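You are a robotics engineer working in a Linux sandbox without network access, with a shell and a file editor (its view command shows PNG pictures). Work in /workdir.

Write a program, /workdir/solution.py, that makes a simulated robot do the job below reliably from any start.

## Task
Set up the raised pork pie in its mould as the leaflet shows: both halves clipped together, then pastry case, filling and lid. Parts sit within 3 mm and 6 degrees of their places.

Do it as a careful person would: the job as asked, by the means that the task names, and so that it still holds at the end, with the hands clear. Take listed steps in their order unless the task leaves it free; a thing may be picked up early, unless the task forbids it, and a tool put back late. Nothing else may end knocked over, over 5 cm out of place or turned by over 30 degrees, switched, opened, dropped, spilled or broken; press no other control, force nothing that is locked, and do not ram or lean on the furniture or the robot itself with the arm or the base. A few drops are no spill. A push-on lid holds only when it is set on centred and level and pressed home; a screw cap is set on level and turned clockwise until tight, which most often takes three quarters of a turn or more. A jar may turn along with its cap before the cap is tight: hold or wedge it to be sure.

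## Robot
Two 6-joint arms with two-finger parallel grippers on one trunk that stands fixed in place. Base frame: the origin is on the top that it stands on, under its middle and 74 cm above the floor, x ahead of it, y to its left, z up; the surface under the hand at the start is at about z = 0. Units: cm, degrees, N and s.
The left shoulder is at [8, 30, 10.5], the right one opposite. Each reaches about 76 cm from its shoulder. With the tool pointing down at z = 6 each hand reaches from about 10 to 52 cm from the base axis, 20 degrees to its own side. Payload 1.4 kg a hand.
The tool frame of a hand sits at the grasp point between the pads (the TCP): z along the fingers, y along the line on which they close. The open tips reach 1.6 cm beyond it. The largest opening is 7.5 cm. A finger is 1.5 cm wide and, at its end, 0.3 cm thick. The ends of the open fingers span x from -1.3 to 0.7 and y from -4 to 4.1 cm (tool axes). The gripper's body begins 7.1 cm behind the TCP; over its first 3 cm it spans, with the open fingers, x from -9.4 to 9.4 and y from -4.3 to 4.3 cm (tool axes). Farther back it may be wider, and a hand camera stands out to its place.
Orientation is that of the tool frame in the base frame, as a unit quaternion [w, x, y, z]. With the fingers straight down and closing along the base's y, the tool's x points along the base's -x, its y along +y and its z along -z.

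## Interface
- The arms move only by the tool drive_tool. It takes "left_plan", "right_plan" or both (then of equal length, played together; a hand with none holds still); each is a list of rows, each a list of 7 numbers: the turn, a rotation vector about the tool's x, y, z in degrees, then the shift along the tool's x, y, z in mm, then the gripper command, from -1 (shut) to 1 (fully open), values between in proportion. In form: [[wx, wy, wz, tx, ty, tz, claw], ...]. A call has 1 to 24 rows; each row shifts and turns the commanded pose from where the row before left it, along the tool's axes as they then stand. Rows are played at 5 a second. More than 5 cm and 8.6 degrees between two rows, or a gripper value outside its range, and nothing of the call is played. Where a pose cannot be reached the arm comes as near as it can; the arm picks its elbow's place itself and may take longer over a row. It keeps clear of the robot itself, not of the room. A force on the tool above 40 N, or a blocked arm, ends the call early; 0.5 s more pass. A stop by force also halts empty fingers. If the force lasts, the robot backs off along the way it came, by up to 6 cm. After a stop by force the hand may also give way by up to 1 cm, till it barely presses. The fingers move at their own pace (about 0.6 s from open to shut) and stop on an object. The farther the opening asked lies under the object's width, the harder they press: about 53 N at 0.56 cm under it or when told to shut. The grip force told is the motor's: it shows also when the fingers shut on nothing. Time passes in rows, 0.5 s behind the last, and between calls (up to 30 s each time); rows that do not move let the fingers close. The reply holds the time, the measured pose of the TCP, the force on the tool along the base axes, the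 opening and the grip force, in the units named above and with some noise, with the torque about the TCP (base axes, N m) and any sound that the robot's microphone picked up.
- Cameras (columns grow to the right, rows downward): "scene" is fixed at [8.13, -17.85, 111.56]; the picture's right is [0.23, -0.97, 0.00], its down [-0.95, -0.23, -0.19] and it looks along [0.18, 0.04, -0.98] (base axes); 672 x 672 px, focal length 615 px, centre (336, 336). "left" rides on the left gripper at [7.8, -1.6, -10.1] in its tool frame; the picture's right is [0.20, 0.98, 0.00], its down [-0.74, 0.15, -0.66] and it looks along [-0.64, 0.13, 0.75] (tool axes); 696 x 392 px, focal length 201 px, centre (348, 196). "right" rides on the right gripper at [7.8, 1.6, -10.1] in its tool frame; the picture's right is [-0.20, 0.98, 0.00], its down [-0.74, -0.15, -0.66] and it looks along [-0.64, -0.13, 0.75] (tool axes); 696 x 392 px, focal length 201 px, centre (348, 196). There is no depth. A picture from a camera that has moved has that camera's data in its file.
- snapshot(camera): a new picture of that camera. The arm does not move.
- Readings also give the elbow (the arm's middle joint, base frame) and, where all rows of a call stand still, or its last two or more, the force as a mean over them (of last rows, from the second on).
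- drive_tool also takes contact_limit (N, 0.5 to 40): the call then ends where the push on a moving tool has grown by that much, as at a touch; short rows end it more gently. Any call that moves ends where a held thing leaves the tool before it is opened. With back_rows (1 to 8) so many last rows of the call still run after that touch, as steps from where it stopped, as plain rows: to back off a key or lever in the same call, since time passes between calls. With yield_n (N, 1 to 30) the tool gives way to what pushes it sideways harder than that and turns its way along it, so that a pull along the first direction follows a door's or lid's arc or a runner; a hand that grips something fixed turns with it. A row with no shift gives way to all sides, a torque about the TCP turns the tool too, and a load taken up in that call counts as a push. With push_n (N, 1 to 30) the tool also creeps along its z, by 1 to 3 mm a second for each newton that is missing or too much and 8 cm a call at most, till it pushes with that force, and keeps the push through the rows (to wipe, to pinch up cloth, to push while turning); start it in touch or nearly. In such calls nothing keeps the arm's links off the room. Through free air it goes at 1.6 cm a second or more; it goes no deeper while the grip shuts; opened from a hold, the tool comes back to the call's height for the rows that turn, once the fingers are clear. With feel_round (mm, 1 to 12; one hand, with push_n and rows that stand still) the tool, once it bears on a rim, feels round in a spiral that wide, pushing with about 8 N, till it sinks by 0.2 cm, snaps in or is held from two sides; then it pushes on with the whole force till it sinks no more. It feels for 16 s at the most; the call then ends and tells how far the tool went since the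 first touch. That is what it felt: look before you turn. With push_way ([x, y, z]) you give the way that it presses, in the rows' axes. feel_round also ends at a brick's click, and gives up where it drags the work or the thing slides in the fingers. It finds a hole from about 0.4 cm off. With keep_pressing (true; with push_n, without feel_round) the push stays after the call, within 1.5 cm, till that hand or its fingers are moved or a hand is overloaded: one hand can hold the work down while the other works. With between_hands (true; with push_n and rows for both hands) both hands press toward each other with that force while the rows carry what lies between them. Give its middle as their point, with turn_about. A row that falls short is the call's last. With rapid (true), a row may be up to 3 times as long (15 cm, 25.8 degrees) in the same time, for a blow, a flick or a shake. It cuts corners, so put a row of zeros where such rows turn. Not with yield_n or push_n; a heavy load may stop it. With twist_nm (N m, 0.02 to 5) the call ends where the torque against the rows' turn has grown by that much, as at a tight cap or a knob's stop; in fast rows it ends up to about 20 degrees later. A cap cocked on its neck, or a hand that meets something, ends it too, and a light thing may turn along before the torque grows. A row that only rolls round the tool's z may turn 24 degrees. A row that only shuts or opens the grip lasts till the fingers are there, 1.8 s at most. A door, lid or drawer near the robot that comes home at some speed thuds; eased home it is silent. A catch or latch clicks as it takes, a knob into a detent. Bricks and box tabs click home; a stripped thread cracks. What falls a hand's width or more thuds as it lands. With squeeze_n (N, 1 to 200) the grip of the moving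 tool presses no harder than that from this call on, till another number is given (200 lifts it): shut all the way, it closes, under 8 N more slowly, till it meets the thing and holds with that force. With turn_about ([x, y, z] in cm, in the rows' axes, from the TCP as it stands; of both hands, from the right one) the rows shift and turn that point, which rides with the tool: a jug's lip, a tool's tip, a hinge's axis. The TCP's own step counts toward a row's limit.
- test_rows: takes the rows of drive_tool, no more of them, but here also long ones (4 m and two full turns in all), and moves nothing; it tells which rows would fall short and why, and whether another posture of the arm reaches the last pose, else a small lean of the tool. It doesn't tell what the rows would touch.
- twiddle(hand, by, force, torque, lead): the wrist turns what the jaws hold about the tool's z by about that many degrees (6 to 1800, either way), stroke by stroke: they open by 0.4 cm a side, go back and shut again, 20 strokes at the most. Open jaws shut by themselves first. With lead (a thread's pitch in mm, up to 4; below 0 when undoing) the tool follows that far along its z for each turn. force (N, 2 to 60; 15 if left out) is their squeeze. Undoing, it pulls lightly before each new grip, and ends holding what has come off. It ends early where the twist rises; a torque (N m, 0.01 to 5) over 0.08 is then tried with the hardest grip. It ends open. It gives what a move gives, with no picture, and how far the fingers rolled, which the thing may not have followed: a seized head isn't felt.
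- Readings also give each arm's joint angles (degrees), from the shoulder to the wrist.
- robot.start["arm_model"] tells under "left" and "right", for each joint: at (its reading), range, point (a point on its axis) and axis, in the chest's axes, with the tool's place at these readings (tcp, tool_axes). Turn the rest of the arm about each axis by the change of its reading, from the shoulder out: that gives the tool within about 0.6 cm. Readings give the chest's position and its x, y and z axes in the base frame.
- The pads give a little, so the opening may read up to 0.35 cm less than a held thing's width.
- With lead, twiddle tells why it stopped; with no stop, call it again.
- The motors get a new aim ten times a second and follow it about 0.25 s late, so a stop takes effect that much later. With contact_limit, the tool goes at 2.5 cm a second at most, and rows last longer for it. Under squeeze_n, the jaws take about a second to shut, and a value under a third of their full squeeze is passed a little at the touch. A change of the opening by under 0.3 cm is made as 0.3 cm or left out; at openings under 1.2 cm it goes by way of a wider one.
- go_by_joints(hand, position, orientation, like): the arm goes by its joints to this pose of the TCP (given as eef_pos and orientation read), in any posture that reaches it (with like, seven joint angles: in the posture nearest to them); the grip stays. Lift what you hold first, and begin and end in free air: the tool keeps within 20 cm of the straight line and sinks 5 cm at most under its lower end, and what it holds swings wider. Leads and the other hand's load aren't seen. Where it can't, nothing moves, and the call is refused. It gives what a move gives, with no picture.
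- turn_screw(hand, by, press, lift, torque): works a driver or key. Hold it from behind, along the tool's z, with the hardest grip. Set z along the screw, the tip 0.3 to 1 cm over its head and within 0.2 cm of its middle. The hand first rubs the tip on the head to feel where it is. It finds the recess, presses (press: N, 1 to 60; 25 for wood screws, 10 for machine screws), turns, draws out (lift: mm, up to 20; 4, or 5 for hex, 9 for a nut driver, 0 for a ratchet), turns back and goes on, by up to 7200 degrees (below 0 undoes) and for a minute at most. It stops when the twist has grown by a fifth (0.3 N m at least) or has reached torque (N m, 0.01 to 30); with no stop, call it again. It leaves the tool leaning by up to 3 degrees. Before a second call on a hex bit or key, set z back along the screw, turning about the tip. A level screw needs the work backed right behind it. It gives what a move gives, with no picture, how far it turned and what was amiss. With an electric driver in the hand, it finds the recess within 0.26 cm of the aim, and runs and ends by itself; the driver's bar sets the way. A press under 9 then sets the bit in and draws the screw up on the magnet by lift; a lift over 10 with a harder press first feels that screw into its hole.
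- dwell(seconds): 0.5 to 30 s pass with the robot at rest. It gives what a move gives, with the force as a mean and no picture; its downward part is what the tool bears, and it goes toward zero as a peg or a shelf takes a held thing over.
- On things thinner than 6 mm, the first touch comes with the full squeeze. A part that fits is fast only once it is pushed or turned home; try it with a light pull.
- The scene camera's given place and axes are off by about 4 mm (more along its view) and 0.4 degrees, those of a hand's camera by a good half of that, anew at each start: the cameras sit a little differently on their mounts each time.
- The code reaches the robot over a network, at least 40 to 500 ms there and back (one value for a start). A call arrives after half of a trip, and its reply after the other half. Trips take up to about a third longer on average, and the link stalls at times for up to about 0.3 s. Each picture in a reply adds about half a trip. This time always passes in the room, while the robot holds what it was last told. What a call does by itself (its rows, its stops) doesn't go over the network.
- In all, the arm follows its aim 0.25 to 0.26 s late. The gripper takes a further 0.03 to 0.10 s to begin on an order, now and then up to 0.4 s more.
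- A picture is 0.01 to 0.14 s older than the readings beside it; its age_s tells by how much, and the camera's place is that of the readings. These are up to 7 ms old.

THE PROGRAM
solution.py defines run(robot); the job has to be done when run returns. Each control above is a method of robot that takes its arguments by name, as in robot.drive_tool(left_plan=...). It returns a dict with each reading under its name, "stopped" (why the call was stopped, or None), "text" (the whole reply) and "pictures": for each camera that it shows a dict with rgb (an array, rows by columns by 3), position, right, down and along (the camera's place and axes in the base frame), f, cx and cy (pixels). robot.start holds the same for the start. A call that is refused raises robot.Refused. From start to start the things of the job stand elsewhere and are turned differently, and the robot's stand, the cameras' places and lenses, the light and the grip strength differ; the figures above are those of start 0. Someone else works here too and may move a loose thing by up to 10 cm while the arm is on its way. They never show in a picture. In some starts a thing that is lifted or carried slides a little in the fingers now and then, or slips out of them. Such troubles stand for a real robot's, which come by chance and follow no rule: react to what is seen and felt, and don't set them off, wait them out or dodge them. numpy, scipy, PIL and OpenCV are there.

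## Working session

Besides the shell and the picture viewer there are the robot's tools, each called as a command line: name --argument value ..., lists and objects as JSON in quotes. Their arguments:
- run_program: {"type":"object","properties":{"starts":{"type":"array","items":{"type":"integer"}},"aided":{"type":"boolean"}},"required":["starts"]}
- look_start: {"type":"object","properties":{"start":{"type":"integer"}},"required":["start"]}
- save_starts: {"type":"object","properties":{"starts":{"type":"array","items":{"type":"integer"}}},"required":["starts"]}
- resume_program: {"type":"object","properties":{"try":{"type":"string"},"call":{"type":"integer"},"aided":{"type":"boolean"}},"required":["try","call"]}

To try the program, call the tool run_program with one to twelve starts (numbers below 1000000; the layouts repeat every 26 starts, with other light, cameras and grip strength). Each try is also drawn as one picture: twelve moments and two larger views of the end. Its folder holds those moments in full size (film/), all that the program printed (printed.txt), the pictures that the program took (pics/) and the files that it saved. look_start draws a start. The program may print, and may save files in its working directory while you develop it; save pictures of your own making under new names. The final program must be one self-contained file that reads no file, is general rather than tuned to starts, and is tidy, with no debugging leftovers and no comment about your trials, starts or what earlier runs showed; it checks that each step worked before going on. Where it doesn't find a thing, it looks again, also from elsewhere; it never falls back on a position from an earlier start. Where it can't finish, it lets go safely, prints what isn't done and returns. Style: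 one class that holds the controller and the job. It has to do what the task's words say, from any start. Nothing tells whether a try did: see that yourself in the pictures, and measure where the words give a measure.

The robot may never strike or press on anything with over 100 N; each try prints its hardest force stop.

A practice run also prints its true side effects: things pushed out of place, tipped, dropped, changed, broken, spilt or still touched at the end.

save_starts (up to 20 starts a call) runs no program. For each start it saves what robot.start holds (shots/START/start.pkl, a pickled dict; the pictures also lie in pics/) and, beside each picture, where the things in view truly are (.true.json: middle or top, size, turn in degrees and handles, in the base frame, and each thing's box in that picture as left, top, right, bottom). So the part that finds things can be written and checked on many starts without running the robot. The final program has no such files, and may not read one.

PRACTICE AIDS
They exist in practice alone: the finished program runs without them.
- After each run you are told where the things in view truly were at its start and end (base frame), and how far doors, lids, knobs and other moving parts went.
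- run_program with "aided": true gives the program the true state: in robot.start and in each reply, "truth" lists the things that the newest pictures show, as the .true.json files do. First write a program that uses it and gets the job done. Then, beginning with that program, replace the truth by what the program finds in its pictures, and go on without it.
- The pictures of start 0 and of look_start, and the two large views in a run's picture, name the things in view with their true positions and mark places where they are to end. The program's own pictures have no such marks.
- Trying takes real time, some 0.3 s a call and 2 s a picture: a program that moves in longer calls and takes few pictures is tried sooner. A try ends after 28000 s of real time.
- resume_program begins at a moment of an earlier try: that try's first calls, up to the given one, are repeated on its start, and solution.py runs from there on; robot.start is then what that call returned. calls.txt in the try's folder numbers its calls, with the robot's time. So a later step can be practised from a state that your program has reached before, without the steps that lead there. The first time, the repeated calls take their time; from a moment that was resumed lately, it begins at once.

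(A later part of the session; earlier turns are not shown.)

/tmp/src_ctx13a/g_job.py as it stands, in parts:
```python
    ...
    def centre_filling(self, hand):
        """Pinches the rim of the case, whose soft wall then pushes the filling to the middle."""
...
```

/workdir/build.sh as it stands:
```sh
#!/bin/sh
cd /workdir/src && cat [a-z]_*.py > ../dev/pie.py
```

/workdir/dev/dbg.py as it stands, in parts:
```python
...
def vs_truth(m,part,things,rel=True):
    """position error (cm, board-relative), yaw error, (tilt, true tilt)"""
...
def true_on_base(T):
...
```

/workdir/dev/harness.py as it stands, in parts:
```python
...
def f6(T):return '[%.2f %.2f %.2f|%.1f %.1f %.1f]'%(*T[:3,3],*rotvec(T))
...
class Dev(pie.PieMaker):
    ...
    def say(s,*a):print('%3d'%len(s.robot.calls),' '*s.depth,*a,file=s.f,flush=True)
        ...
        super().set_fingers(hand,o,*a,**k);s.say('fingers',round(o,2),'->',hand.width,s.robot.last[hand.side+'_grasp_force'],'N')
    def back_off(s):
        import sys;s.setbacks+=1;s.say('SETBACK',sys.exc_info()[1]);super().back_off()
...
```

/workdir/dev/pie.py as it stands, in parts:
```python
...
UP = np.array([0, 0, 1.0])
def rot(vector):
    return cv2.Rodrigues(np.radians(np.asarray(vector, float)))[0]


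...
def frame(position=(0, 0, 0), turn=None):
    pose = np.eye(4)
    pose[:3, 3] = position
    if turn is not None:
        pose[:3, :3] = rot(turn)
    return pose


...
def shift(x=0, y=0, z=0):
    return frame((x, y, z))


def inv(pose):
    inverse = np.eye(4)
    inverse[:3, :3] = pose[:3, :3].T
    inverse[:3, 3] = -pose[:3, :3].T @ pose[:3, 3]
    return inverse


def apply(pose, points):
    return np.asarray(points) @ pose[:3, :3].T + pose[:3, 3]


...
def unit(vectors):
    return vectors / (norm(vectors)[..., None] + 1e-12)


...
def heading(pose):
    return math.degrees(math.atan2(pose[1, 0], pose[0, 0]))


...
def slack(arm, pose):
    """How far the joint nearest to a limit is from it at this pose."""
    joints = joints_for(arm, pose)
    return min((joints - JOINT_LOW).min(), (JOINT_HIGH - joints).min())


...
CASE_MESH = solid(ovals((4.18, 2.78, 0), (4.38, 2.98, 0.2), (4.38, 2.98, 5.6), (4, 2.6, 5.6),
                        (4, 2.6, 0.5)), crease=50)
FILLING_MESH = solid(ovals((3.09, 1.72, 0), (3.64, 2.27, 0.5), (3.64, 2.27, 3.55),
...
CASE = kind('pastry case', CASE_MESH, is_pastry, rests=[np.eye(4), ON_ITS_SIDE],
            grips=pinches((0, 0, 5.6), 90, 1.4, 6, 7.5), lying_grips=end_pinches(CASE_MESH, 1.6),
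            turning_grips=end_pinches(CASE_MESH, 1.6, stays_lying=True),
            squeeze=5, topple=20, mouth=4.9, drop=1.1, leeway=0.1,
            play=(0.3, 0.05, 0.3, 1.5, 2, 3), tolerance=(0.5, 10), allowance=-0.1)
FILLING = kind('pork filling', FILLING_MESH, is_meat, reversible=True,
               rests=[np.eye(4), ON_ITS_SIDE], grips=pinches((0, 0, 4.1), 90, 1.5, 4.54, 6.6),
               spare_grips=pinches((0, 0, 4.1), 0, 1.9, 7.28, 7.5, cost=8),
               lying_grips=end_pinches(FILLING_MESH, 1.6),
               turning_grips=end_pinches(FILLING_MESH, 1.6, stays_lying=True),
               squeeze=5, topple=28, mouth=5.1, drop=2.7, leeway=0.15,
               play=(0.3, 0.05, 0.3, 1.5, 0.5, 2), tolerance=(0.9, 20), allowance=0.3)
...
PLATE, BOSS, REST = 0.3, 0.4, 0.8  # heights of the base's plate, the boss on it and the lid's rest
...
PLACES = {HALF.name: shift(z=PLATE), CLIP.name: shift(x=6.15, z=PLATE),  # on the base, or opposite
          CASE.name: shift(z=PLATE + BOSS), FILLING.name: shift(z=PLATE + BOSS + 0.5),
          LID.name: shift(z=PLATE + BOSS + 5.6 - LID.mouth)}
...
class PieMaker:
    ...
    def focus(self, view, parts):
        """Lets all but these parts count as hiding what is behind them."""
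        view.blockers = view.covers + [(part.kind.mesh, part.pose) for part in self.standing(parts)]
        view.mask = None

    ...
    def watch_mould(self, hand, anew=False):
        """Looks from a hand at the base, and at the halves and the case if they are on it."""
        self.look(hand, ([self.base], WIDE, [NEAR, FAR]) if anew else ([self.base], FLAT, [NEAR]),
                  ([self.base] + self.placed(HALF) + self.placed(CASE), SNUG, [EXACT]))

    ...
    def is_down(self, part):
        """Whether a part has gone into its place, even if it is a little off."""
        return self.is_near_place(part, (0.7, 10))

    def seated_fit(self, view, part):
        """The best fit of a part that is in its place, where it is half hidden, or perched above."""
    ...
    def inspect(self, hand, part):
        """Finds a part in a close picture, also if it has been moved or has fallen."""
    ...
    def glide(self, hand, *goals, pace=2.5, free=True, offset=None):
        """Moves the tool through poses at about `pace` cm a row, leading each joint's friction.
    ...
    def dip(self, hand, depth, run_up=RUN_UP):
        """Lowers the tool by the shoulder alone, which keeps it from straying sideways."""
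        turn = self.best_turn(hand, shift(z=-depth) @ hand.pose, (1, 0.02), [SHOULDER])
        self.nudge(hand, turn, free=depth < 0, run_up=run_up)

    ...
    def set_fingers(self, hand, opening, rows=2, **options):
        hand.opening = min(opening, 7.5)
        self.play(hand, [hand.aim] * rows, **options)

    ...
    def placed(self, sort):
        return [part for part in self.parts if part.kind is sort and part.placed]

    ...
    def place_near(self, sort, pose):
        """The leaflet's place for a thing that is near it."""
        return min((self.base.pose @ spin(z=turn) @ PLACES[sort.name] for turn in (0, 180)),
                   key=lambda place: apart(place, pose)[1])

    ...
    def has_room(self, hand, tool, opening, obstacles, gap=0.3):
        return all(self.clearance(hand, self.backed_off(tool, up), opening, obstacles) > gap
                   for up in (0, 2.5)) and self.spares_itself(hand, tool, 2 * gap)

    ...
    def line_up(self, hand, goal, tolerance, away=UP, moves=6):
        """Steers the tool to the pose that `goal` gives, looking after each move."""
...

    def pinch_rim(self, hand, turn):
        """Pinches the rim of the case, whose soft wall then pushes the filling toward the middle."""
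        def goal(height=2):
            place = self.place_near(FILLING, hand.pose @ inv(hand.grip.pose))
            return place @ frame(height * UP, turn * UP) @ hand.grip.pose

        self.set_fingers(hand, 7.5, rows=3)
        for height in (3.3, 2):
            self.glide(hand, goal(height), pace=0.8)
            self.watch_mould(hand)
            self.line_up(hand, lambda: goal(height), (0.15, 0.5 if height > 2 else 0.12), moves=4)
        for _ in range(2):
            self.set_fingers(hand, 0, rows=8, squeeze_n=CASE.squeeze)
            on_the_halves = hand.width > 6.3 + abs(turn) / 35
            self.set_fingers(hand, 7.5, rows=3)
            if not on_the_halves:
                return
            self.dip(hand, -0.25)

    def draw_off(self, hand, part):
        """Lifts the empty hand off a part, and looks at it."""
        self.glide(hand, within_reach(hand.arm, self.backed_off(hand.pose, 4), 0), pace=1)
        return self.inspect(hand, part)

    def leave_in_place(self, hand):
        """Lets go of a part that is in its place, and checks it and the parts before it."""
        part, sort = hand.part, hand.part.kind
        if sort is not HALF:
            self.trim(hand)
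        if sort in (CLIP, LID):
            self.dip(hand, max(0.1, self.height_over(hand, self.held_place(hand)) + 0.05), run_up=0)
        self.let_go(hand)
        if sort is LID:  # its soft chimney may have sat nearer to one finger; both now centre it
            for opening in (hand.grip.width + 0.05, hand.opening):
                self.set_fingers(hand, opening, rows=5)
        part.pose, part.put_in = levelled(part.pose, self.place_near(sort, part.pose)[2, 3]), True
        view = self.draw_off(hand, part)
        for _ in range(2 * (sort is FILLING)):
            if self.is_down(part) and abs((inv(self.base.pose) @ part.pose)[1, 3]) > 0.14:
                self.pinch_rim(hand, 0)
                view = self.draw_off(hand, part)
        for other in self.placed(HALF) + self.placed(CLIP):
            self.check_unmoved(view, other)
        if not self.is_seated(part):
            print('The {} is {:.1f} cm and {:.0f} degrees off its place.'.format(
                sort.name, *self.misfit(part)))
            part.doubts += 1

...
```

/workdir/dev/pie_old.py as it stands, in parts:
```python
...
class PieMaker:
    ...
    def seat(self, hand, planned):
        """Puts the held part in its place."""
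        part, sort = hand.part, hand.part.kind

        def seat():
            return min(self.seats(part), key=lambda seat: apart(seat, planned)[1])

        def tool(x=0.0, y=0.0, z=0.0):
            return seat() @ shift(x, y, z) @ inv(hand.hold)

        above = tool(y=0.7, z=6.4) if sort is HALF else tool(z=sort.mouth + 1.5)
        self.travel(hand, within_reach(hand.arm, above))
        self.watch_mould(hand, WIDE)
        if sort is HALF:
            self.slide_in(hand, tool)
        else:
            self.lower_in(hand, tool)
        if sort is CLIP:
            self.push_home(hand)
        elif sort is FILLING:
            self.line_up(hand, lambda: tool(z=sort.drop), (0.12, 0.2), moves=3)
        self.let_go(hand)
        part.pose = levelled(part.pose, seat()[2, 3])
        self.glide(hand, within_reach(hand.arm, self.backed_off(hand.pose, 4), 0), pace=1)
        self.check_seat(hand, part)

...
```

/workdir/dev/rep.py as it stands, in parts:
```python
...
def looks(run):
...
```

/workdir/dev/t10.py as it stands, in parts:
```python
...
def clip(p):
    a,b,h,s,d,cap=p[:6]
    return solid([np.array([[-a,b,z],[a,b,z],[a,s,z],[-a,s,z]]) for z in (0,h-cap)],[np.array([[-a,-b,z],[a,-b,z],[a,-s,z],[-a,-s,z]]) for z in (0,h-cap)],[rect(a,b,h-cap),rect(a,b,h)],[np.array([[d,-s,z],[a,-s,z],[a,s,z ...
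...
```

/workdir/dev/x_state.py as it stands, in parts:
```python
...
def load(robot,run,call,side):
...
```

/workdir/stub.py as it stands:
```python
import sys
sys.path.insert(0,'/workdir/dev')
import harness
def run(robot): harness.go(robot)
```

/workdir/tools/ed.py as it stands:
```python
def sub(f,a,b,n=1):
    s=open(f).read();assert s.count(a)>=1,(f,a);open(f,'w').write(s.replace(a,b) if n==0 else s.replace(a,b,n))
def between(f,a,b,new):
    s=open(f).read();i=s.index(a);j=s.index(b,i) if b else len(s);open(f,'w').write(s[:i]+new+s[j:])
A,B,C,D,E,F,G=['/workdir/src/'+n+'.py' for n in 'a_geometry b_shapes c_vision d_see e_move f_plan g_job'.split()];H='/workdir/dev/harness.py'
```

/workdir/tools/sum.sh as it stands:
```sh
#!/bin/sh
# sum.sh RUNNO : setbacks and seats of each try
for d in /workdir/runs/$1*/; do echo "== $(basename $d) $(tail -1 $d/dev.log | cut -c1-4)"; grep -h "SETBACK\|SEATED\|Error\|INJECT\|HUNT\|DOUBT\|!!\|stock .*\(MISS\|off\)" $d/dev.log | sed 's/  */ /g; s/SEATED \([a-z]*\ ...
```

```bash
cd /workdir; for f in runs/03[3-9]*/dev.log runs/04*/dev.log; do awk -v f=$f '/fingers 7.5/{p=1;next} /fingers 0 ->/{ if(p) print f,"PINCH",$5,$6; p=0 } /fingers/{p=0}' $f; done 2>/dev/null; echo; cat runs/03[12]*/dev.log runs/04*/dev.log | grep "fingers 0 ->" | awk '$5>3{printf "%s/%s ",$5,$6}'; echo; cat runs/03[3-9]*/printed.txt | cut -c1-60 | head -60; python3 - <<'EOF'
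import pickle
s,c=None,None
import glob
for l in open('/workdir/runs/044_start110/calls.txt').readlines()[-8:]:print(l.strip())
EOF
```

```text
runs/040_start108/dev.log PINCH 6.61 7.7
runs/040_start108/dev.log PINCH 1.74 1.3
runs/040_start129/dev.log PINCH 6.64 8.4
runs/040_start129/dev.log PINCH 6.66 3.9
runs/040_start129/dev.log PINCH 1.72 3.9
runs/042_start112/dev.log PINCH 4.44 3.9
runs/042_start112/dev.log PINCH 6.66 3.5
runs/042_start112/dev.log PINCH 6.63 8.7
runs/042_start112/dev.log PINCH 1.8 2.7
runs/044_start110/dev.log PINCH 6.22 5.5
runs/044_start110/dev.log PINCH 6.43 4.5
runs/044_start110/dev.log PINCH 5.78 8.3

5.12/5.4 4.48/3.2 4.4/6.8 5.18/4.7 4.46/4.4 4.39/6.4 5.17/5.0 4.39/6.7 4.41/6.6 5.17/4.7 4.44/4.9 4.46/3.3 5.18/4.9 4.41/6.4 4.41/6.2 5.38/3.1 3.95/8.1 4.48/3.3 5.2/5.3 3.95/7.3 4.4/6.8 5.1/6.2 4.4/5.4 4.4/6.4 5.1/6.2 5.05/6.5 4.03/3.3 4.46/3.1 5.16/4.9 4.02/3.1 4.37/7.4 5.16/5.2 4.02/3.8 5.18/5.2 5.05/6.7 4.37/9.5 4.38/7.5 6.61/7.7 5.17/4.9 4.39/7.2 4.39/5.7 5.14/55.9 5.16/4.4 4.39/6.6 4.39/7.3 5.16/5.0 5.08/5.9 4.04/3.7 4.38/7.5 4.44/4.8 4.46/3.7 6.64/8.4 6.66/3.9 5.38/3.8 5.17/5.0 4.39/6.9 4.39/6.7 5.1/6.1 4.4/5.7 4.46/3.2 5.16/5.0 7.17/5.5 4.44/3.9 6.66/3.5 6.63/8.7 5.11/56.1 5.09/6.0 4.39/6.9 4.46/4.0 5.11/53.2 5.14/5.4 4.44/4.5 4.48/3.5 6.22/5.5 6.43/4.5 5.78/8.3 
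hal(0 -0.05 0.0 0/0) hal(0 0.05 0.0 0/0) cli(-0.05 -0.1 0.0 
4.8 4.8 0.1 [34.06, -27.53, 9.97] None hal(0 -0.05 0.0 0/0) 
5.74 5.7 0.0 [34.05, -27.49, 9.96] None hal(0 -0.05 0.0 0/0)
{'move': [2.5, 0, 0, 0, 0, 0]}
4.4 6.4 [33.86, -27.51, 9.81] [-0.066, 0.706, -0.703, -0.053
5.7 0.0 [33.86, -27.55, 9.97] [-0.069, 0.707, -0.702, -0.051
{'move': [-2.5, 0, 0, 0, 0, 0]}
4.4 6.4 [33.85, -27.56, 9.86] [-0.039, 0.708, -0.701, -0.075
5.7 0.1 [33.87, -27.54, 9.87] [-0.039, 0.708, -0.701, -0.075
{'move': [0, 2.5, 0, 0, 0, 0]}
4.4 6.7 [34.01, -27.47, 9.84] [-0.042, 0.711, -0.7, -0.052] 
5.7 0.1 [33.96, -27.47, 9.84] [-0.041, 0.71, -0.701, -0.053]
{'move': [0, 0, 0, -1, 0, 7]}
4.4 6.7 [33.9, -27.41, 9.29] [-0.053, 0.708, -0.701, -0.064]
5.7 0.0 [33.87, -27.42, 9.33] [-0.051, 0.709, -0.701, -0.062
7.4 0.1 [34.04, -27.54, 9.97] None hal(0 -0.05 0.0 0/0) hal(
7.4 0.0 [33.92, -27.53, 9.32] None hal(0 -0.05 0.0 0/0) hal(
0.0 27.2 [33.93, -27.56, 9.35] None hal(0 -0.05 0.0 0/0) hal
7.38 0.0 [34.1, -27.51, 9.44] None hal(0 -0.05 0.0 0/0) hal(
7.4 0.1 [34.04, -27.54, 9.97] None hal(0 -0.05 0.0 0/0) hal(
7.4 0.0 [33.81, -27.57, 8.83] None hal(0 -0.05 0.0 0/0) hal(
5.5 5.5 [33.86, -27.59, 8.81] None hal(0 -0.15 0.0 0/0) hal(
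7.4 0.1 [33.85, -27.58, 8.81] None hal(0 -0.15 0.0 0/0) hal(
373 993.0 s drive_tool
374 995.9 s drive_tool
375 998.7 s drive_tool
376 999.1 s snapshot
377 1006.6 s drive_tool
378 1008.6 s drive_tool
379 1012.3 s drive_tool
380 1012.6 s snapshot
```

```bash
cd /workdir; cat > solution.py <<'EOF'
import sys
sys.path.insert(0,'/workdir/dev')
from x_state import *
def run(robot):
    m,h=load(robot,'042_start110',328,'right');part=m.parts[5];part.put_in=True
    m.inspect(h,part);CASE.squeeze=14
    m.pinch_rim(h,0);m.draw_off(h,part)
    print([l for l in open('dev.log') if 'fingers' in l])
    for n,k,r in m.robot.calls:
        if k.get('squeeze_n'):print(r['text'])
EOF
```

```text
(no output)
```

resume_program --try "042_start110" --call 328 --aided true

```text
start 110: the program ran to its end; ended at 921 s after 12 calls; force stops 0; side effects: none; picture: runs/045_start110/film.png
truly, at the start (base frame, cm): mould half middle [39.3, 27.6, 4.1], turned 98.0 degrees; mould half middle [47.5, 21.9, 4.1], turned 99.0 degrees; mould clip middle [24.5, 16.0, 4.3], turned -90.0 degrees; mould clip middle [24.5, -10.0, 4.3], turned -90.0 degrees; pastry case middle [45.7, -3.2, 4.3], turned -102.0 degrees; pork filling middle [24.2, -18.5, 3.6], turned -90.0 degrees; pastry lid middle [33.5, -17.0, 3.7], turned -90.0 degrees; mould base middle [34.0, 3.0, 1.9], turned -90.0 degrees; red prep board middle [34.0, 3.0, 1.8], turned -90.0 degrees; pork pie leaflet middle [64.3, -5.4, 13.3], turned -87.0 degrees
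truly, at the end (base frame, cm): mould half middle [32.2, 3.1, 4.4], turned 89.0 degrees; mould half middle [35.7, 3.0, 4.4], turned -91.0 degrees; mould clip middle [33.8, -3.2, 4.6], turned -91.0 degrees; mould clip middle [34.1, 9.2, 4.6], turned 89.0 degrees; pastry case middle [34.0, 3.2, 5.0], turned -88.0 degrees; pork filling middle [34.0, 3.2, 4.8], turned -89.0 degrees; pastry lid middle [33.5, -17.0, 3.7], turned -90.0 degrees; mould base middle [34.0, 3.0, 1.9], turned -90.0 degrees; red prep board middle [34.0, 3.0, 1.8], turned -90.0 degrees; pork pie leaflet middle [64.3, -5.4, 13.3], turned -87.0 degrees
['  2  fingers 7.5 -> 7.48 0.1 N\n', '  9  fingers 0 -> 5.75 11.0 N\n', ' 10  fingers 7.5 -> 7.51 0.0 N\n']
clock: 915.0
left_eef_pos: [0.97, 56.68, 16.57]
left_orientation: [-0.011, 0.755, -0.655, -0.011]
left_force: [0.2, -0.3, 0.2]
left_mean force: [-0.01, -0.01, 0.04]
left_wrist_torque: [0.0, 0.02, 0.0]
left_gripper_width: 2.35
left_grasp_force: 0.1
left_joint angles: [-100.5, 8.5, 0.0, 85.9, 83.8, 89.7, -2.3]
left_elbow: [4.91, 35.81, 36.61]
right_eef_pos: [34.15, 3.23, 9.22]
right_orientation: [-0.196, 0.692, -0.668, -0.192]
right_force: [1.2, -0.3, 1.1]
right_mean force: [0.86, -0.2, 0.92]
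right_wrist_torque: [0.01, -0.03, 0.0]
right_gripper_width: 5.75
right_grasp_force: 11.0
right_joint angles: [45.2, 21.6, 0.0, 88.1, 46.7, 68.1, -42.2]
right_elbow: [14.2, -21.7, 35.11]
right joints allow a turn about the tool's z of: [170.0, -70.0]
chest position: [-0.01, -0.01, 10.51]
chest axes: [[1.0, 0.0, 0.0], [0.0, 1.0, 0.0], [0.0, 0.0, 1.0]]
```

```bash
cd /workdir; sed -i 's/CASE.squeeze=14/CASE.squeeze=45/; /for n,k,r in/d; /k.get(.squeeze_n/d' solution.py
```

```text
(no output)
```

resume_program --try "042_start110" --call 328 --aided true

```text
start 110: the program ran to its end; ended at 933 s after 19 calls; force stops 0; side effects: none; picture: runs/046_start110/film.png
truly, at the start (base frame, cm): mould half middle [39.3, 27.6, 4.1], turned 98.0 degrees; mould half middle [47.5, 21.9, 4.1], turned 99.0 degrees; mould clip middle [24.5, 16.0, 4.3], turned -90.0 degrees; mould clip middle [24.5, -10.0, 4.3], turned -90.0 degrees; pastry case middle [45.7, -3.2, 4.3], turned -102.0 degrees; pork filling middle [24.2, -18.5, 3.6], turned -90.0 degrees; pastry lid middle [33.5, -17.0, 3.7], turned -90.0 degrees; mould base middle [34.0, 3.0, 1.9], turned -90.0 degrees; red prep board middle [34.0, 3.0, 1.8], turned -90.0 degrees; pork pie leaflet middle [64.3, -5.4, 13.3], turned -87.0 degrees
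truly, at the end (base frame, cm): mould half middle [32.3, 3.1, 4.4], turned 89.0 degrees; mould half middle [35.8, 3.1, 4.4], turned -91.0 degrees; mould clip middle [33.9, -3.2, 4.6], turned -91.0 degrees; mould clip middle [34.1, 9.2, 4.6], turned 89.0 degrees; pastry case middle [34.1, 3.3, 5.0], turned -89.0 degrees; pork filling middle [34.1, 3.3, 4.8], turned -89.0 degrees; pastry lid middle [33.5, -17.0, 3.7], turned -90.0 degrees; mould base middle [34.0, 3.0, 1.9], turned -90.0 degrees; red prep board middle [34.0, 3.0, 1.8], turned -90.0 degrees; pork pie leaflet middle [64.3, -5.4, 13.3], turned -87.0 degrees
['  2  fingers 7.5 -> 7.48 0.1 N\n', ' 16  fingers 0 -> 5.41 40.1 N\n', ' 17  fingers 7.5 -> 7.51 0.0 N\n']
```

```bash
cd /workdir/dev; cat rep.py; cat t_rel.py; cat ../src/c_vision.py
```

```text
"""replay helper: world(run) -> iterate looks with a PieMaker set to the recorded state"""
import sys,pickle,glob
from dbg import *
class Fake:
    def __init__(s,st):s.start=st
KK={k.name.split()[1]:k for k in(BASE,HALF,CLIP,CASE,FILLING,LID)}
def looks(run):
    d=glob.glob(f'/workdir/runs/{run}')+glob.glob(f'/workdir/runs/{run}*');d=d[0];st,calls=pickle.load(open(d+'/calls.pkl','rb'));m=PieMaker(Fake(st))
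    for s in pickle.load(open(d+'/states.pkl','rb')):
        r=calls[s['call']-1][2]
        if s['side'] not in r.get('pictures',{}):continue
        h=[h for h in m.hands if h.side==s['side']][0];m.board=s['board'];todo=list(s['parts'])
        for o in m.hands:o.part=None
        for p in [m.base]+m.parts:
            e=next((e for e in todo if e[0]==p.kind.name.split()[1]),None);p.pose,p.placed=None,False
            if e:p.pose,p.placed=e[1:];todo=[x for x in todo if x is not e]
        h.pose,h.width,h.mount=s['tool'],s['width'],inv(s['tool'])@s['cam'];h.read=joints_for(h.arm,h.pose);h.offset=np.zeros(6)
        v=view_of(r['pictures'][s['side']],m.gains[s['side']]);v.pose=s['cam'];v.covers=v.blockers=[]
        v.riders=[(a,inv(h.mount)@b) for a,b in m.hand_covers(h)]
        if s['held']:
            k=KK[s['held'][0]];h.part=next(p for p in m.parts if p.kind is k and p.pose is None);h.hold=inv(h.pose)@s['held'][1];h.grasp=s['grasp'];h.mesh=k.mesh;h.sunk=h.bumped=False
        yield s['call'],m,h,v,r.get('truth'),s
"""true place of filling/case/lid just before and after release"""
import sys,pickle,glob,re
from dbg import *
for d in sorted(glob.glob('/workdir/runs/0[3-9]*')):
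    try:L=open(d+'/dev.log').read().split('\n')
    except Exception:continue
    hits=[(i,l) for i,l in enumerate(L) if 'SEATED' in l and sys.argv[1] in l.split('TRUE')[0]]
    if not hits:continue
    st,calls=pickle.load(open(d+'/calls.pkl','rb'))
    for i,l in hits:
        c=int(l.split()[0]);b=[x for x in L[:i] if ' held ' in x][-1];c0=int(b.split()[0])
        f=lambda c:' '.join(x+')' for x in true_on_base(calls[c-1][2].get('truth')).split(') ') if x[:3] in sys.argv[2:])
        print(d[14:],re.search(r'at (\[.*?\])',b).group(1),f(c0),'->',f(c))
# ---------------------------------------------------------------- pictures

def white_balance(rgb):
    """Gains that make the light, nearly colourless parts of a picture grey."""
    pixels = rgb[::4, ::4].reshape(-1, 3).astype(np.float32)
    bright = pixels.max(1)
    pale = pixels[(bright > 70) & (bright < 245) & (pixels.min(1) > 0.65 * bright)]
    gains = np.median(pale.mean(1, keepdims=True) / pale, axis=0) if len(pale) > 50 else np.ones(3)
    return gains.astype(np.float32)


def view_of(picture, gains):
    """A picture with its camera.

    `riders` (in the camera's frame) and `blockers` hide what is behind them; a `mask` does, too.
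    """
    pose = frame(picture['position'])
    u, _, w = np.linalg.svd(np.array([picture['right'], picture['down'], picture['along']]).T)
    pose[:3, :3] = u @ w
    image = cv2.GaussianBlur(picture['rgb'].astype(np.float32) * gains, (0, 0), 0.6)
    return Record(pose=pose, focal=picture['f'], image=image, riders=[], blockers=[], mask=None,
                  centre=np.array([picture['cx'], picture['cy']]) - 0.5)


def pixels_of(view, points):
    """Where points of the camera's frame lie in the picture."""
    return points[..., :2] / np.maximum(points[..., 2:], 0.5) * view.focal + view.centre


def sample(image, pixels):
    pixels = pixels.astype(np.float32)
    return cv2.remap(image, pixels[..., 0], pixels[..., 1], cv2.INTER_LINEAR,
                     borderMode=cv2.BORDER_REPLICATE)


def hidden_by(mesh, pose, points):
    """Which points lie behind the mesh; both are given in the camera's frame."""
    hidden = np.zeros(len(points), bool)
    near = norm(np.cross(unit(points), apply(pose, mesh.middle))) < mesh.radius
    if near.any():
        facing = mesh.normals @ inv(pose)[:3, 3] - mesh.levels > 1e-3
        triangles = apply(pose, mesh.corners)[mesh.faces[facing]]
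        shares = np.linalg.inv(triangles.transpose(0, 2, 1)).reshape(-1, 3) @ points[near].T
        shares = shares.reshape(len(triangles), 3, near.sum())
        behind = shares.sum(1) > 1 + 0.12 / norm(points[near])
        hidden[near] = ((shares.min(1) > 0) & behind).any(0)
    return hidden


def in_sight(view, points, blockers):
    """Which points of the room show in the picture."""
    to_camera = inv(view.pose)
    points = apply(to_camera, points)
    pixels = pixels_of(view, points)
    limits = np.array(view.image.shape[1::-1]) - 4
    shown = (points[:, 2] > 2) & (pixels > 3).all(1) & (pixels < limits).all(1)
    if view.mask is not None:
        shown[shown] = view.mask[tuple(pixels[shown].round().astype(int).T[::-1])] > 0
    for mesh, pose in view.riders + [(mesh, to_camera @ pose) for mesh, pose in blockers]:
        shown[shown] = ~hidden_by(mesh, pose, points[shown])
    return shown


def outline(view, mesh, pose, step=3.0):
    """Points, `step` pixels apart, and directions along the edges that face the camera."""
    eye = apply(inv(pose), view.pose[:3, 3])
    facing = (mesh.normals @ eye > mesh.levels)[mesh.sides]
    drawn = facing[:, 0] != facing[:, 1]
    if not mesh.rim_only:
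        drawn |= mesh.sharp & facing.any(1)
    starts, ends = mesh.corners[mesh.edges[drawn]].transpose(1, 0, 2)
    lengths = norm(ends - starts) * view.focal / np.maximum(norm((starts + ends) / 2 - eye), 8)
    along = np.r_[0, np.cumsum(lengths)]
    marks = np.arange(step / 2, along[-1], step)
    edge = np.searchsorted(along, marks) - 1
    points = starts[edge] + ((marks - along[edge]) / lengths[edge])[:, None] * (ends - starts)[edge]
    directions = unit(ends - starts)[edge]
    outward = mesh.normals[mesh.sides[drawn]].sum(1)[edge]
    directions[(np.cross(points - eye, directions) * outward).sum(1) < 0] *= -1
    unhidden = ~hidden_by(mesh, inv(view.pose) @ pose, apply(inv(view.pose) @ pose, points))
    return points[unhidden], directions[unhidden]


def edge_normals(view, pose, points, directions):
    """The outline's points in the camera's frame, and its outward normals in the picture."""
    pose = inv(view.pose) @ pose
    points = apply(pose, points)
    return points, unit(np.cross(points, directions @ pose[:3, :3].T)[:, :2])


def nearest_edges(view, pixels, normals, reach, cue):
    """How far along each normal the best edge lies, and how clear it is (0 to 1)."""
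    steps = np.arange(-2 * reach - 3, 2 * reach + 3.01, 0.5)
    line = pixels[:, None] + steps[:, None] * normals[:, None]
    aside = normals[:, None, ::-1] * (1, -1)
    colours = sum(sample(view.image, line + side * aside) for side in (-1, 0, 1)) / 3
    slope = norm(colours[:, 2:] - colours[:, :-2])
    before, here, after = slope[:, 2:-4], slope[:, 3:-3], slope[:, 4:-2]
    clarity = here / (here + 8) * ((here >= before) & (here > after) & (here > 2.5))
    if cue:
        clarity = clarity * cue(colours[:, :-8], colours[:, 8:])
    steps = steps[4:-4]
    best = np.arange(len(pixels)), (clarity * np.exp(-0.5 * (steps / reach) ** 2)).argmax(1)
    curve = np.minimum(before[best] - 2 * here[best] + after[best], -1e-3)
    between = np.clip(0.25 * (before[best] - after[best]) / curve, -0.25, 0.25)
    return steps[best[1]] + between, clarity[best]


def body(mesh, pose, doubt, pivot=None, start=None):
    """An unknown pose: `doubt` is its spread along and about the axes of the pivot frame."""
    if pivot is None:
        pivot = frame(apply(pose, mesh.middle))
    return Record(mesh=mesh, guess=pose, pose=pose if start is None else start, pivot=pivot,
                  weight=1 / np.square(doubt), support=0.0, shown=0.0, agreement=np.zeros(0),
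                  rates=np.zeros((0, 6)))


def pixel_rates(view, mover, points, normals):
    """How far the points move along the normals for each cm and degree of the mover."""
    to_pivot = inv(mover.pivot) @ view.pose
    rates = np.c_[normals, -(normals * points[:, :2]).sum(1) / points[:, 2]]
    rates = rates * (view.focal / points[:, 2:]) @ to_pivot[:3, :3].T
    return np.c_[rates, np.radians(np.cross(apply(to_pivot, points), rates))]


def fit(view, bodies, reaches, camera=None):
    """Moves the bodies, and the camera if it is given as one, till outlines and edges agree.

    Each body is left with its `support` by edges and the share of its outline that is `shown`.
    """
    movers = bodies + ([camera] if camera else [])
    weights = np.concatenate([mover.weight for mover in movers])
    for turn, reach in enumerate(reaches):
        if turn % 3 == 0:
            for one in bodies:
                points, directions = outline(view, one.mesh, one.pose)
                others = [(other.mesh, other.pose) for other in bodies if other is not one]
                shown = in_sight(view, apply(one.pose, points), view.blockers + others)
                one.outline = points[shown], directions[shown]
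                one.shown, one.support = shown.sum() / max(len(shown), 1), 0.0
        seen, rates, offsets, clarities = [], [], [], []
        for index, one in enumerate(bodies):
            if len(one.outline[0]) < 4:
                continue
            points, normals = edge_normals(view, one.pose, *one.outline)
            offset, clarity = nearest_edges(view, pixels_of(view, points), normals, reach,
                                            one.mesh.cue)
            rate = np.zeros((len(points), len(weights)))
            rate[:, 6 * index:6 * index + 6] = pixel_rates(view, one, points, normals)
            if camera:
                rate[:, -6:] = -pixel_rates(view, camera, points, normals)
            seen.append(one)
            rates.append(rate)
            offsets.append(offset)
            clarities.append(clarity)
        if not seen:
            return
        rate, offset, clarity = (np.concatenate(rows) for rows in (rates, offsets, clarities))
        strays = [inv(mover.pivot) @ mover.pose @ inv(mover.guess) @ mover.pivot for mover in movers]
        stray = np.concatenate([np.r_[pose[:3, 3], rotvec(pose)] for pose in strays])
        step = np.zeros(len(weights))
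        for scale in (1, 0.6, 0.4):
            trust = clarity / (reach * (1 + ((offset - rate @ step) / (scale * reach)) ** 2)) ** 2
            step = np.linalg.solve((rate.T * trust) @ rate + np.diag(weights),
                                   (rate.T * trust) @ offset - weights * stray)
        for mover, move in zip(movers, step.reshape(-1, 6)):
            mover.pose = mover.pivot @ frame(move[:3], move[3:]) @ inv(mover.pivot) @ mover.pose
        if camera:
            view.pose = camera.pose
        for one, rate, offset, clarity in zip(seen, rates, offsets, clarities):
            one.agreement = clarity * np.exp(-0.5 * ((offset - rate @ step) / 0.7) ** 2)
            one.support, one.rates = one.agreement.mean(), rate


def tint_share(view, kind, pose):
    """How much of what shows of a thing at this pose has its colour."""
    points = apply(pose, kind.mesh.middle + 0.92 * (kind.points[::7] - kind.mesh.middle))
    points = points[in_sight(view, points, view.blockers)]
    if not len(points):
        return 0.0
    pixels = pixels_of(view, apply(inv(view.pose), points))
    return float(kind.tint(sample(view.image, pixels[None])).mean())


def unexplained(view, known, board):
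    """A mask of the picture without the known things, the board's border and other long lines."""
    mask = np.ones(view.image.shape[:2], np.float32)
    to_camera = inv(view.pose)
    for mesh, pose in view.riders + [(mesh, to_camera @ pose) for mesh, pose in known]:
        corners = apply(pose, mesh.corners)
        if corners[:, 2].min() > 1:
            hull = cv2.convexHull(pixels_of(view, corners).round().astype(np.int32))
            cv2.fillConvexPoly(mask, hull, 0)
    border = apply(to_camera @ board, outline(view, BOARD_ROUGH, board, step=1.5)[0])
    for pixel in pixels_of(view, border[border[:, 2] > 1]).round().astype(int).tolist():
        cv2.circle(mask, pixel, 1, 0, -1)
    length = 17 * view.focal / min(norm((board - view.pose)[:3, 3]), 1.3 * view.pose[2, 3])
    lines = cv2.HoughLinesP(cv2.Canny(np.clip(view.image, 0, 255).astype(np.uint8), 25, 50), 1,
                            math.pi / 720, int(0.5 * length), None, length, 6)
    for x0, y0, x1, y1 in [] if lines is None else lines.reshape(-1, 4).tolist():
        cv2.line(mask, (x0, y0), (x1, y1), 0, 2)
    return cv2.erode(mask, np.ones((3, 3)))


def edge_maps(view, blur):
    """How clear the edges are in each of eight directions."""
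    dx, dy = (cv2.Sobel(view.image, cv2.CV_32F, *order) / 8 for order in ((1, 0), (0, 1)))
    slopes = np.array([norm(dx * math.cos(angle) + dy * math.sin(angle))
                       for angle in np.arange(8) * math.pi / 8])
    strongest = slopes.max(0) + 1e-6
    clarity = ramp(slopes / strongest, 0.75, 0.97) * ramp(strongest, 2, 16) ** 0.7 * view.mask
    return np.array([cv2.GaussianBlur(layer, (0, 0), blur) for layer in clarity.astype(np.float32)])


def likely_poses(view, kind, spots, spacing, at_rest, count):
    """The poses near the spots, standing or lying, that best explain edges and colours."""
    to_camera = inv(view.pose)
    scale = view.focal / norm(np.mean(spots, axis=0) - view.pose[:3, 3])
    edges = edge_maps(view, blur=max(1.0, 0.22 * scale))
    tint = kind.tint(view.image) * view.mask
    limits = np.array(tint.shape[::-1]) - 1

    def lookup(points, offsets):
        pixels = pixels_of(view, points + (offsets @ to_camera[:3, :3].T)[:, None])
        return tuple(np.clip(pixels.round().astype(int), 0, limits).transpose(2, 0, 1)[::-1])

    promise = (cv2.GaussianBlur(edges.sum(0), (0, 0), 2 * scale)
               * cv2.GaussianBlur(tint, (0, 0), 2 * scale))
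    promise = promise[lookup(apply(to_camera, [(0, 0, 3)]), spots)][:, 0]
    edges -= 0.7 * edges.mean(0)
    grid = square_grid(spacing / 2, 0.4)
    inner = kind.points[::len(kind.points) // 25]
    found = []
    for spot, rest in itertools.product(spots[np.argsort(-promise)[:4 * count]], kind.rests):
        for yaw in range(0, 360 // len(kind.twins if rest[2, 2] > 0.5 else kind.flips), 10):
            flat = frame(spot, (0, 0, yaw)) @ rest @ frame(-kind.centre)
            poses = [at_rest(kind, flat)]
            if spacing > 2 and not is_flat(poses[0]):
                poses.append(shift(z=BOARD_TOP - apply(flat, kind.mesh.corners)[:, 2].min()) @ flat)
            for pose in poses:
                points, normals = edge_normals(view, pose, *outline(view, kind.mesh, pose, 0.6 * scale))
                layers = np.round(np.arctan2(*normals.T[::-1]) * 8 / math.pi).astype(int) % 8
                scores = edges[(layers, *lookup(points, grid))].sum(1) / max(len(points), 1)
                scores *= 0.1 + tint[lookup(apply(to_camera @ pose, inner), grid)].mean(1)
                found.append((scores.max(), frame(grid[scores.argmax()]) @ pose))
    best = []
    for _, pose in sorted(found, key=lambda entry: -entry[0]):
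        if all(gap > 1.5 or angle > 25 for gap, angle in (apart(pose, other) for other in best)):
            best.append(pose)
            if len(best) == count:
                break
    return best


def rated_fit(view, kind, guess, doubt, reach):
    """A guess refined by edges up to `reach` cm off, with a `rating` between 0 and 1."""
    scale = view.focal / norm(guess[:3, 3] - view.pose[:3, 3])
    found = body(kind.mesh, guess, doubt)
    fit(view, [found], np.maximum(1, reach * scale * np.array([1, 0.7, 0.5, 0.3, 0.15, 0])))
    found.tinted = min(1, tint_share(view, kind, found.pose) / kind.tinted)
    found.rating = found.support * min(1, found.shown / 0.6) * found.tinted
    return found


def clip_looks(view, pose):
    """How well a clip at this pose explains the dark slot and the pale cap in the picture."""
    pose = inv(view.pose) @ pose
    end = np.sign(inv(pose)[0, 3])
    stripes = [np.linspace((0.8 * end, y, 2.5), (0.8 * end, y, 4.8), 8) for y in (0, -0.45, 0.45)]
    middle, *sides = sample(view.image, pixels_of(view, apply(pose, stripes))).mean((1, 2)) + 1
    cap = sample(view.image, pixels_of(view, apply(pose, [oblong(-0.65, 0.65, -0.45, 0.45, 5.6)])))
    pale = ramp(cap[..., 1] / (cap[..., 0] + 1), 0.55, 0.75) * is_brass(cap)
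    return 0.2 * pale.mean() - 0.15 * end * ramp(1 - middle / min(sides), 0.08, 0.3)
```

```bash
cd /workdir/dev; export OMP_NUM_THREADS=1; cat > t_fil.py <<'EOF'
"""filling in the case: estimate vs truth along the camera's direction, for mesh variants"""
import sys,re,glob
from rep import *
import pie
S=[]
for d in sorted(glob.glob('../runs/02[4-9]*')+glob.glob('../runs/03[12]*')+glob.glob('../runs/04[02]*')):
    run=d.split('/')[-1]
    try:ins={int(l.split()[0]) for l in open(d+'/dev.log') if 'inspect filling' in l}
    except Exception:continue
    if not ins:continue
    for call,m,h,v,T,s in looks(run):
        if call not in ins or not T:continue
        p=m.parts[5]
        if p.pose is None or not m.is_down(p):continue
        m.focus(v,[p]);out=[]
        B=inv(m.base.pose);d=unit(apply(B,v.pose[:3,3])[:2]);n=np.array([-d[1],d[0]])
        for dz in (0,.1,.2):
            pie.PLACES[FILLING.name]=shift(z=1.2+dz)
            f=m.seated_fit(v,p);e=vs_truth(m,Record(kind=p.kind,pose=f.pose),T)
            if not e:break
            b=[t for t in T if 'base' in t['name']]
            if not b:break
            e=rot((0,0,-b[0]['yaw']))@e[0];e=(B[:3,:3]@rot((0,0,heading(m.base.pose)))@e)[:2]
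            out+=[e@d,e@n,f.support]
        pie.PLACES[FILLING.name]=shift(z=1.2)
        if len(out)==9:S.append(out);print(run[4:],call,apply(B,v.pose[:3,3]).round(0),np.round(out,2),flush=True)
print(np.mean(S,0).round(2),np.std(S,0).round(2))
EOF
python3 t_fil.py
```

```text
start10 219 [10. -1. 21.] [-0.24  0.39  0.27 -0.16  0.41  0.28 -0.09  0.42  0.28]
start3 279 [-6.  2. 23.] [0.04 0.09 0.33 0.08 0.09 0.33 0.1  0.1  0.3 ]
start5 237 [-10.   1.  21.] [-0.11  0.02  0.35 -0.04  0.01  0.35  0.07 -0.01  0.33]
start113 309 [11. -1. 19.] [-0.1   0.03  0.57  0.    0.02  0.56  0.11  0.    0.57]
start119 364 [11. -2. 19.] [-0.11  0.02  0.44 -0.01  0.02  0.46  0.11 -0.    0.45]
start121 293 [10. -1. 21.] [-0.14 -0.02  0.57 -0.04 -0.02  0.59  0.06 -0.03  0.57]
start122 419 [-11.  -2.  19.] [-0.04  0.02  0.48  0.04  0.02  0.49  0.15  0.04  0.47]
start123 377 [11. -1. 20.] [-0.07 -0.06  0.59  0.03 -0.07  0.56  0.13 -0.08  0.58]
start124 288 [10. -1. 21.] [-0.11  0.    0.39 -0.07 -0.01  0.41  0.02 -0.02  0.41]
start104 241 [10. -2. 21.] [-0.06  0.07  0.53  0.02  0.06  0.51  0.1   0.04  0.53]
start105 360 [10. -2. 21.] [-0.13 -0.04  0.49 -0.04 -0.05  0.5   0.06 -0.05  0.51]
start126 238 [11. -2. 19.] [-0.11  0.    0.51  0.01 -0.    0.53  0.1  -0.02  0.53]
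start127 348 [-11.  -2.  19.] [-0.14  0.    0.42 -0.06  0.01  0.42  0.04  0.03  0.42]
start108 240 [-12.   1.  19.] [-0.11 -0.02  0.58 -0.01 -0.03  0.58  0.1  -0.02  0.53]
start108 255 [-11.   1.  18.] [-0.08 -0.02  0.52  0.02 -0.    0.52  0.15  0.04  0.49]
start115 305 [10. -2. 21.] [-0.05  0.    0.48  0.04 -0.    0.48  0.11 -0.02  0.51]
start125 591 [11. -1. 18.] [-0.19 -0.04  0.33 -0.07 -0.05  0.31  0.04 -0.07  0.31]
start129 297 [-8.  3. 22.] [-0.04 -0.03  0.23  0.03 -0.1   0.22  0.08 -0.06  0.21]
start129 307 [-8.  2. 21.] [-0.05 -0.05  0.29 -0.01 -0.05  0.28  0.06 -0.06  0.27]
start129 316 [-8.  2. 21.] [-0.08 -0.06  0.33 -0.02 -0.06  0.31  0.04 -0.06  0.31]
start110 329 [12. -1. 17.] [-0.18  0.02  0.57 -0.05  0.01  0.58  0.06  0.01  0.57]
start111 288 [11. -1. 19.] [-0.11  0.03  0.52  0.01  0.02  0.51  0.12 -0.    0.52]
start112 265 [-10.   1.  21.] [-0.08  0.01  0.32 -0.   -0.    0.33  0.08 -0.01  0.32]
start112 276 [-10.   2.  19.] [-0.12 -0.03  0.33 -0.04 -0.02  0.33  0.05 -0.01  0.34]
start112 285 [-10.   2.  20.] [-0.14 -0.    0.32 -0.05 -0.01  0.31  0.04 -0.01  0.3 ]
start125 468 [11. -1. 18.] [-0.17 -0.02  0.4  -0.07 -0.04  0.41  0.04 -0.05  0.4 ]
start128 299 [-12.   2.  20.] [-0.11  0.04  0.31  0.01  0.04  0.31  0.09  0.03  0.32]
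[-0.1   0.01  0.43 -0.02  0.01  0.42  0.08  0.    0.42] [0.05 0.08 0.11 0.05 0.09 0.11 0.05 0.09 0.11]
```

```bash
cd /workdir; PYTHONPATH=tools python3 - <<'EOF'
from ed import *
sub(D,"FILLING.name: shift(z=PLATE + BOSS + 0.5)","FILLING.name: shift(z=PLATE + BOSS + 0.6)")
sub(B,"(4, 2.6, 0.5)), crease=50)","(4, 2.6, 0.6)), crease=50)")
sub(B,"mouth=5.1, drop=2.7","mouth=5.0, drop=2.6")
between(G,"    def pinch_rim(","    def draw_off(",'''    def centre_filling(self, hand, part, view):
        """Pinches the case along the way that it or the filling is off; gives the last picture."""
        for _ in range(3):
            x, y = max(((inv(self.base.pose) @ one.pose)[:2, 3] for one in [part, *self.placed(CASE)]),
                       key=norm)
            if math.hypot(x, y) < 0.18 or not self.is_down(part):
                break
            turn = np.clip((90 - math.degrees(math.atan2(x, y))) % 180 - 90, -33, 33)
            self.pinch_rim(hand, (turn, -turn))
            view = self.draw_off(hand, part)
        return view

    def pinch_rim(self, hand, turns):
        """Shuts the fingers on the case's rim, askew by the first of the turns that is in reach.

        This centres the case between them, and its soft wall centres the filling.
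        """
        def goal(turn, height=1.9):
            place = self.place_near(FILLING, hand.pose @ inv(hand.grip.pose))
            return place @ frame(height * UP, turn * UP) @ hand.grip.pose

        obstacles = self.obstacles(hand, self.placed(CASE))
        turn = next((turn for turn in turns if slack(hand.arm, goal(turn)) > 4
                     and self.has_room(hand, goal(turn), 7.5, obstacles, 0.1)), 0)
        self.set_fingers(hand, 7.5, rows=3)
        for height, tolerance in ((3.2, (0.18, 0.5)), (1.9, (0.13, 0.13))):
            self.glide(hand, goal(turn, height), pace=0.8)
            self.watch_mould(hand)
            self.line_up(hand, lambda: goal(turn, height), tolerance, moves=4)
        for _ in range(2):
            self.set_fingers(hand, 0, rows=8, squeeze_n=4)
            on_the_halves = hand.width > 6.3 + abs(turn) / 50
            self.set_fingers(hand, 7.5, rows=3)
            if not on_the_halves:
                return
            self.dip(hand, -0.25)

''')
sub(G,'''        for _ in range(2 * (sort is FILLING)):
            if self.is_down(part) and abs((inv(self.base.pose) @ part.pose)[1, 3]) > 0.14:
                self.pinch_rim(hand, 0)
                view = self.draw_off(hand, part)
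''','''        if sort is FILLING:
            view = self.centre_filling(hand, part, view)
''')
sub(H,"    def back_off(s):","""    def pinch_rim(s,hand,turns):
        s.say('PINCH',np.round(turns),f6(inv(s.base.pose)@s.parts[5].pose),f6(inv(s.base.pose)@s.parts[4].pose),'TRUE',true_on_base(s.robot.truth));super().pinch_rim(hand,turns)
    def back_off(s):""")
EOF
sed -i 's/SETBACK\\|SEATED/SETBACK\\|PINCH\\|SEATED/' tools/sum.sh; sed -i 's/\$2!="lid"/$2!="lid" \&\& $2!="PINCH"/' tools/sum.sh; ./build.sh; python3 - <<'EOF'
import math,numpy as np
for x,y in((.3,.3),(-.3,.3),(.3,-.3),(-.3,-.3),(.1,.3),(.3,0),(0,-.3)):
    t=np.clip((90 - math.degrees(math.atan2(x, y))) % 180 - 90, -33, 33);print(x,y,t,(-math.sin(math.radians(t)),math.cos(math.radians(t))))
EOF
cp stub.py solution.py; echo '{"filling":1,"frac":[0.3,1]}' > /dev/null; cat dev/inject.json
```

```text
0.3 0.3 -33.0 (0.5446390350150271, 0.838670567945424)
-0.3 0.3 33.0 (-0.5446390350150271, 0.838670567945424)
0.3 -0.3 33.0 (-0.5446390350150271, 0.838670567945424)
-0.3 -0.3 -33.0 (0.5446390350150271, 0.838670567945424)
0.1 0.3 -18.43494882292201 (0.31622776601683794, 0.9486832980505138)
0.3 0 -33.0 (0.5446390350150271, 0.838670567945424)
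0 -0.3 0.0 (-0.0, 1.0)
{}
```

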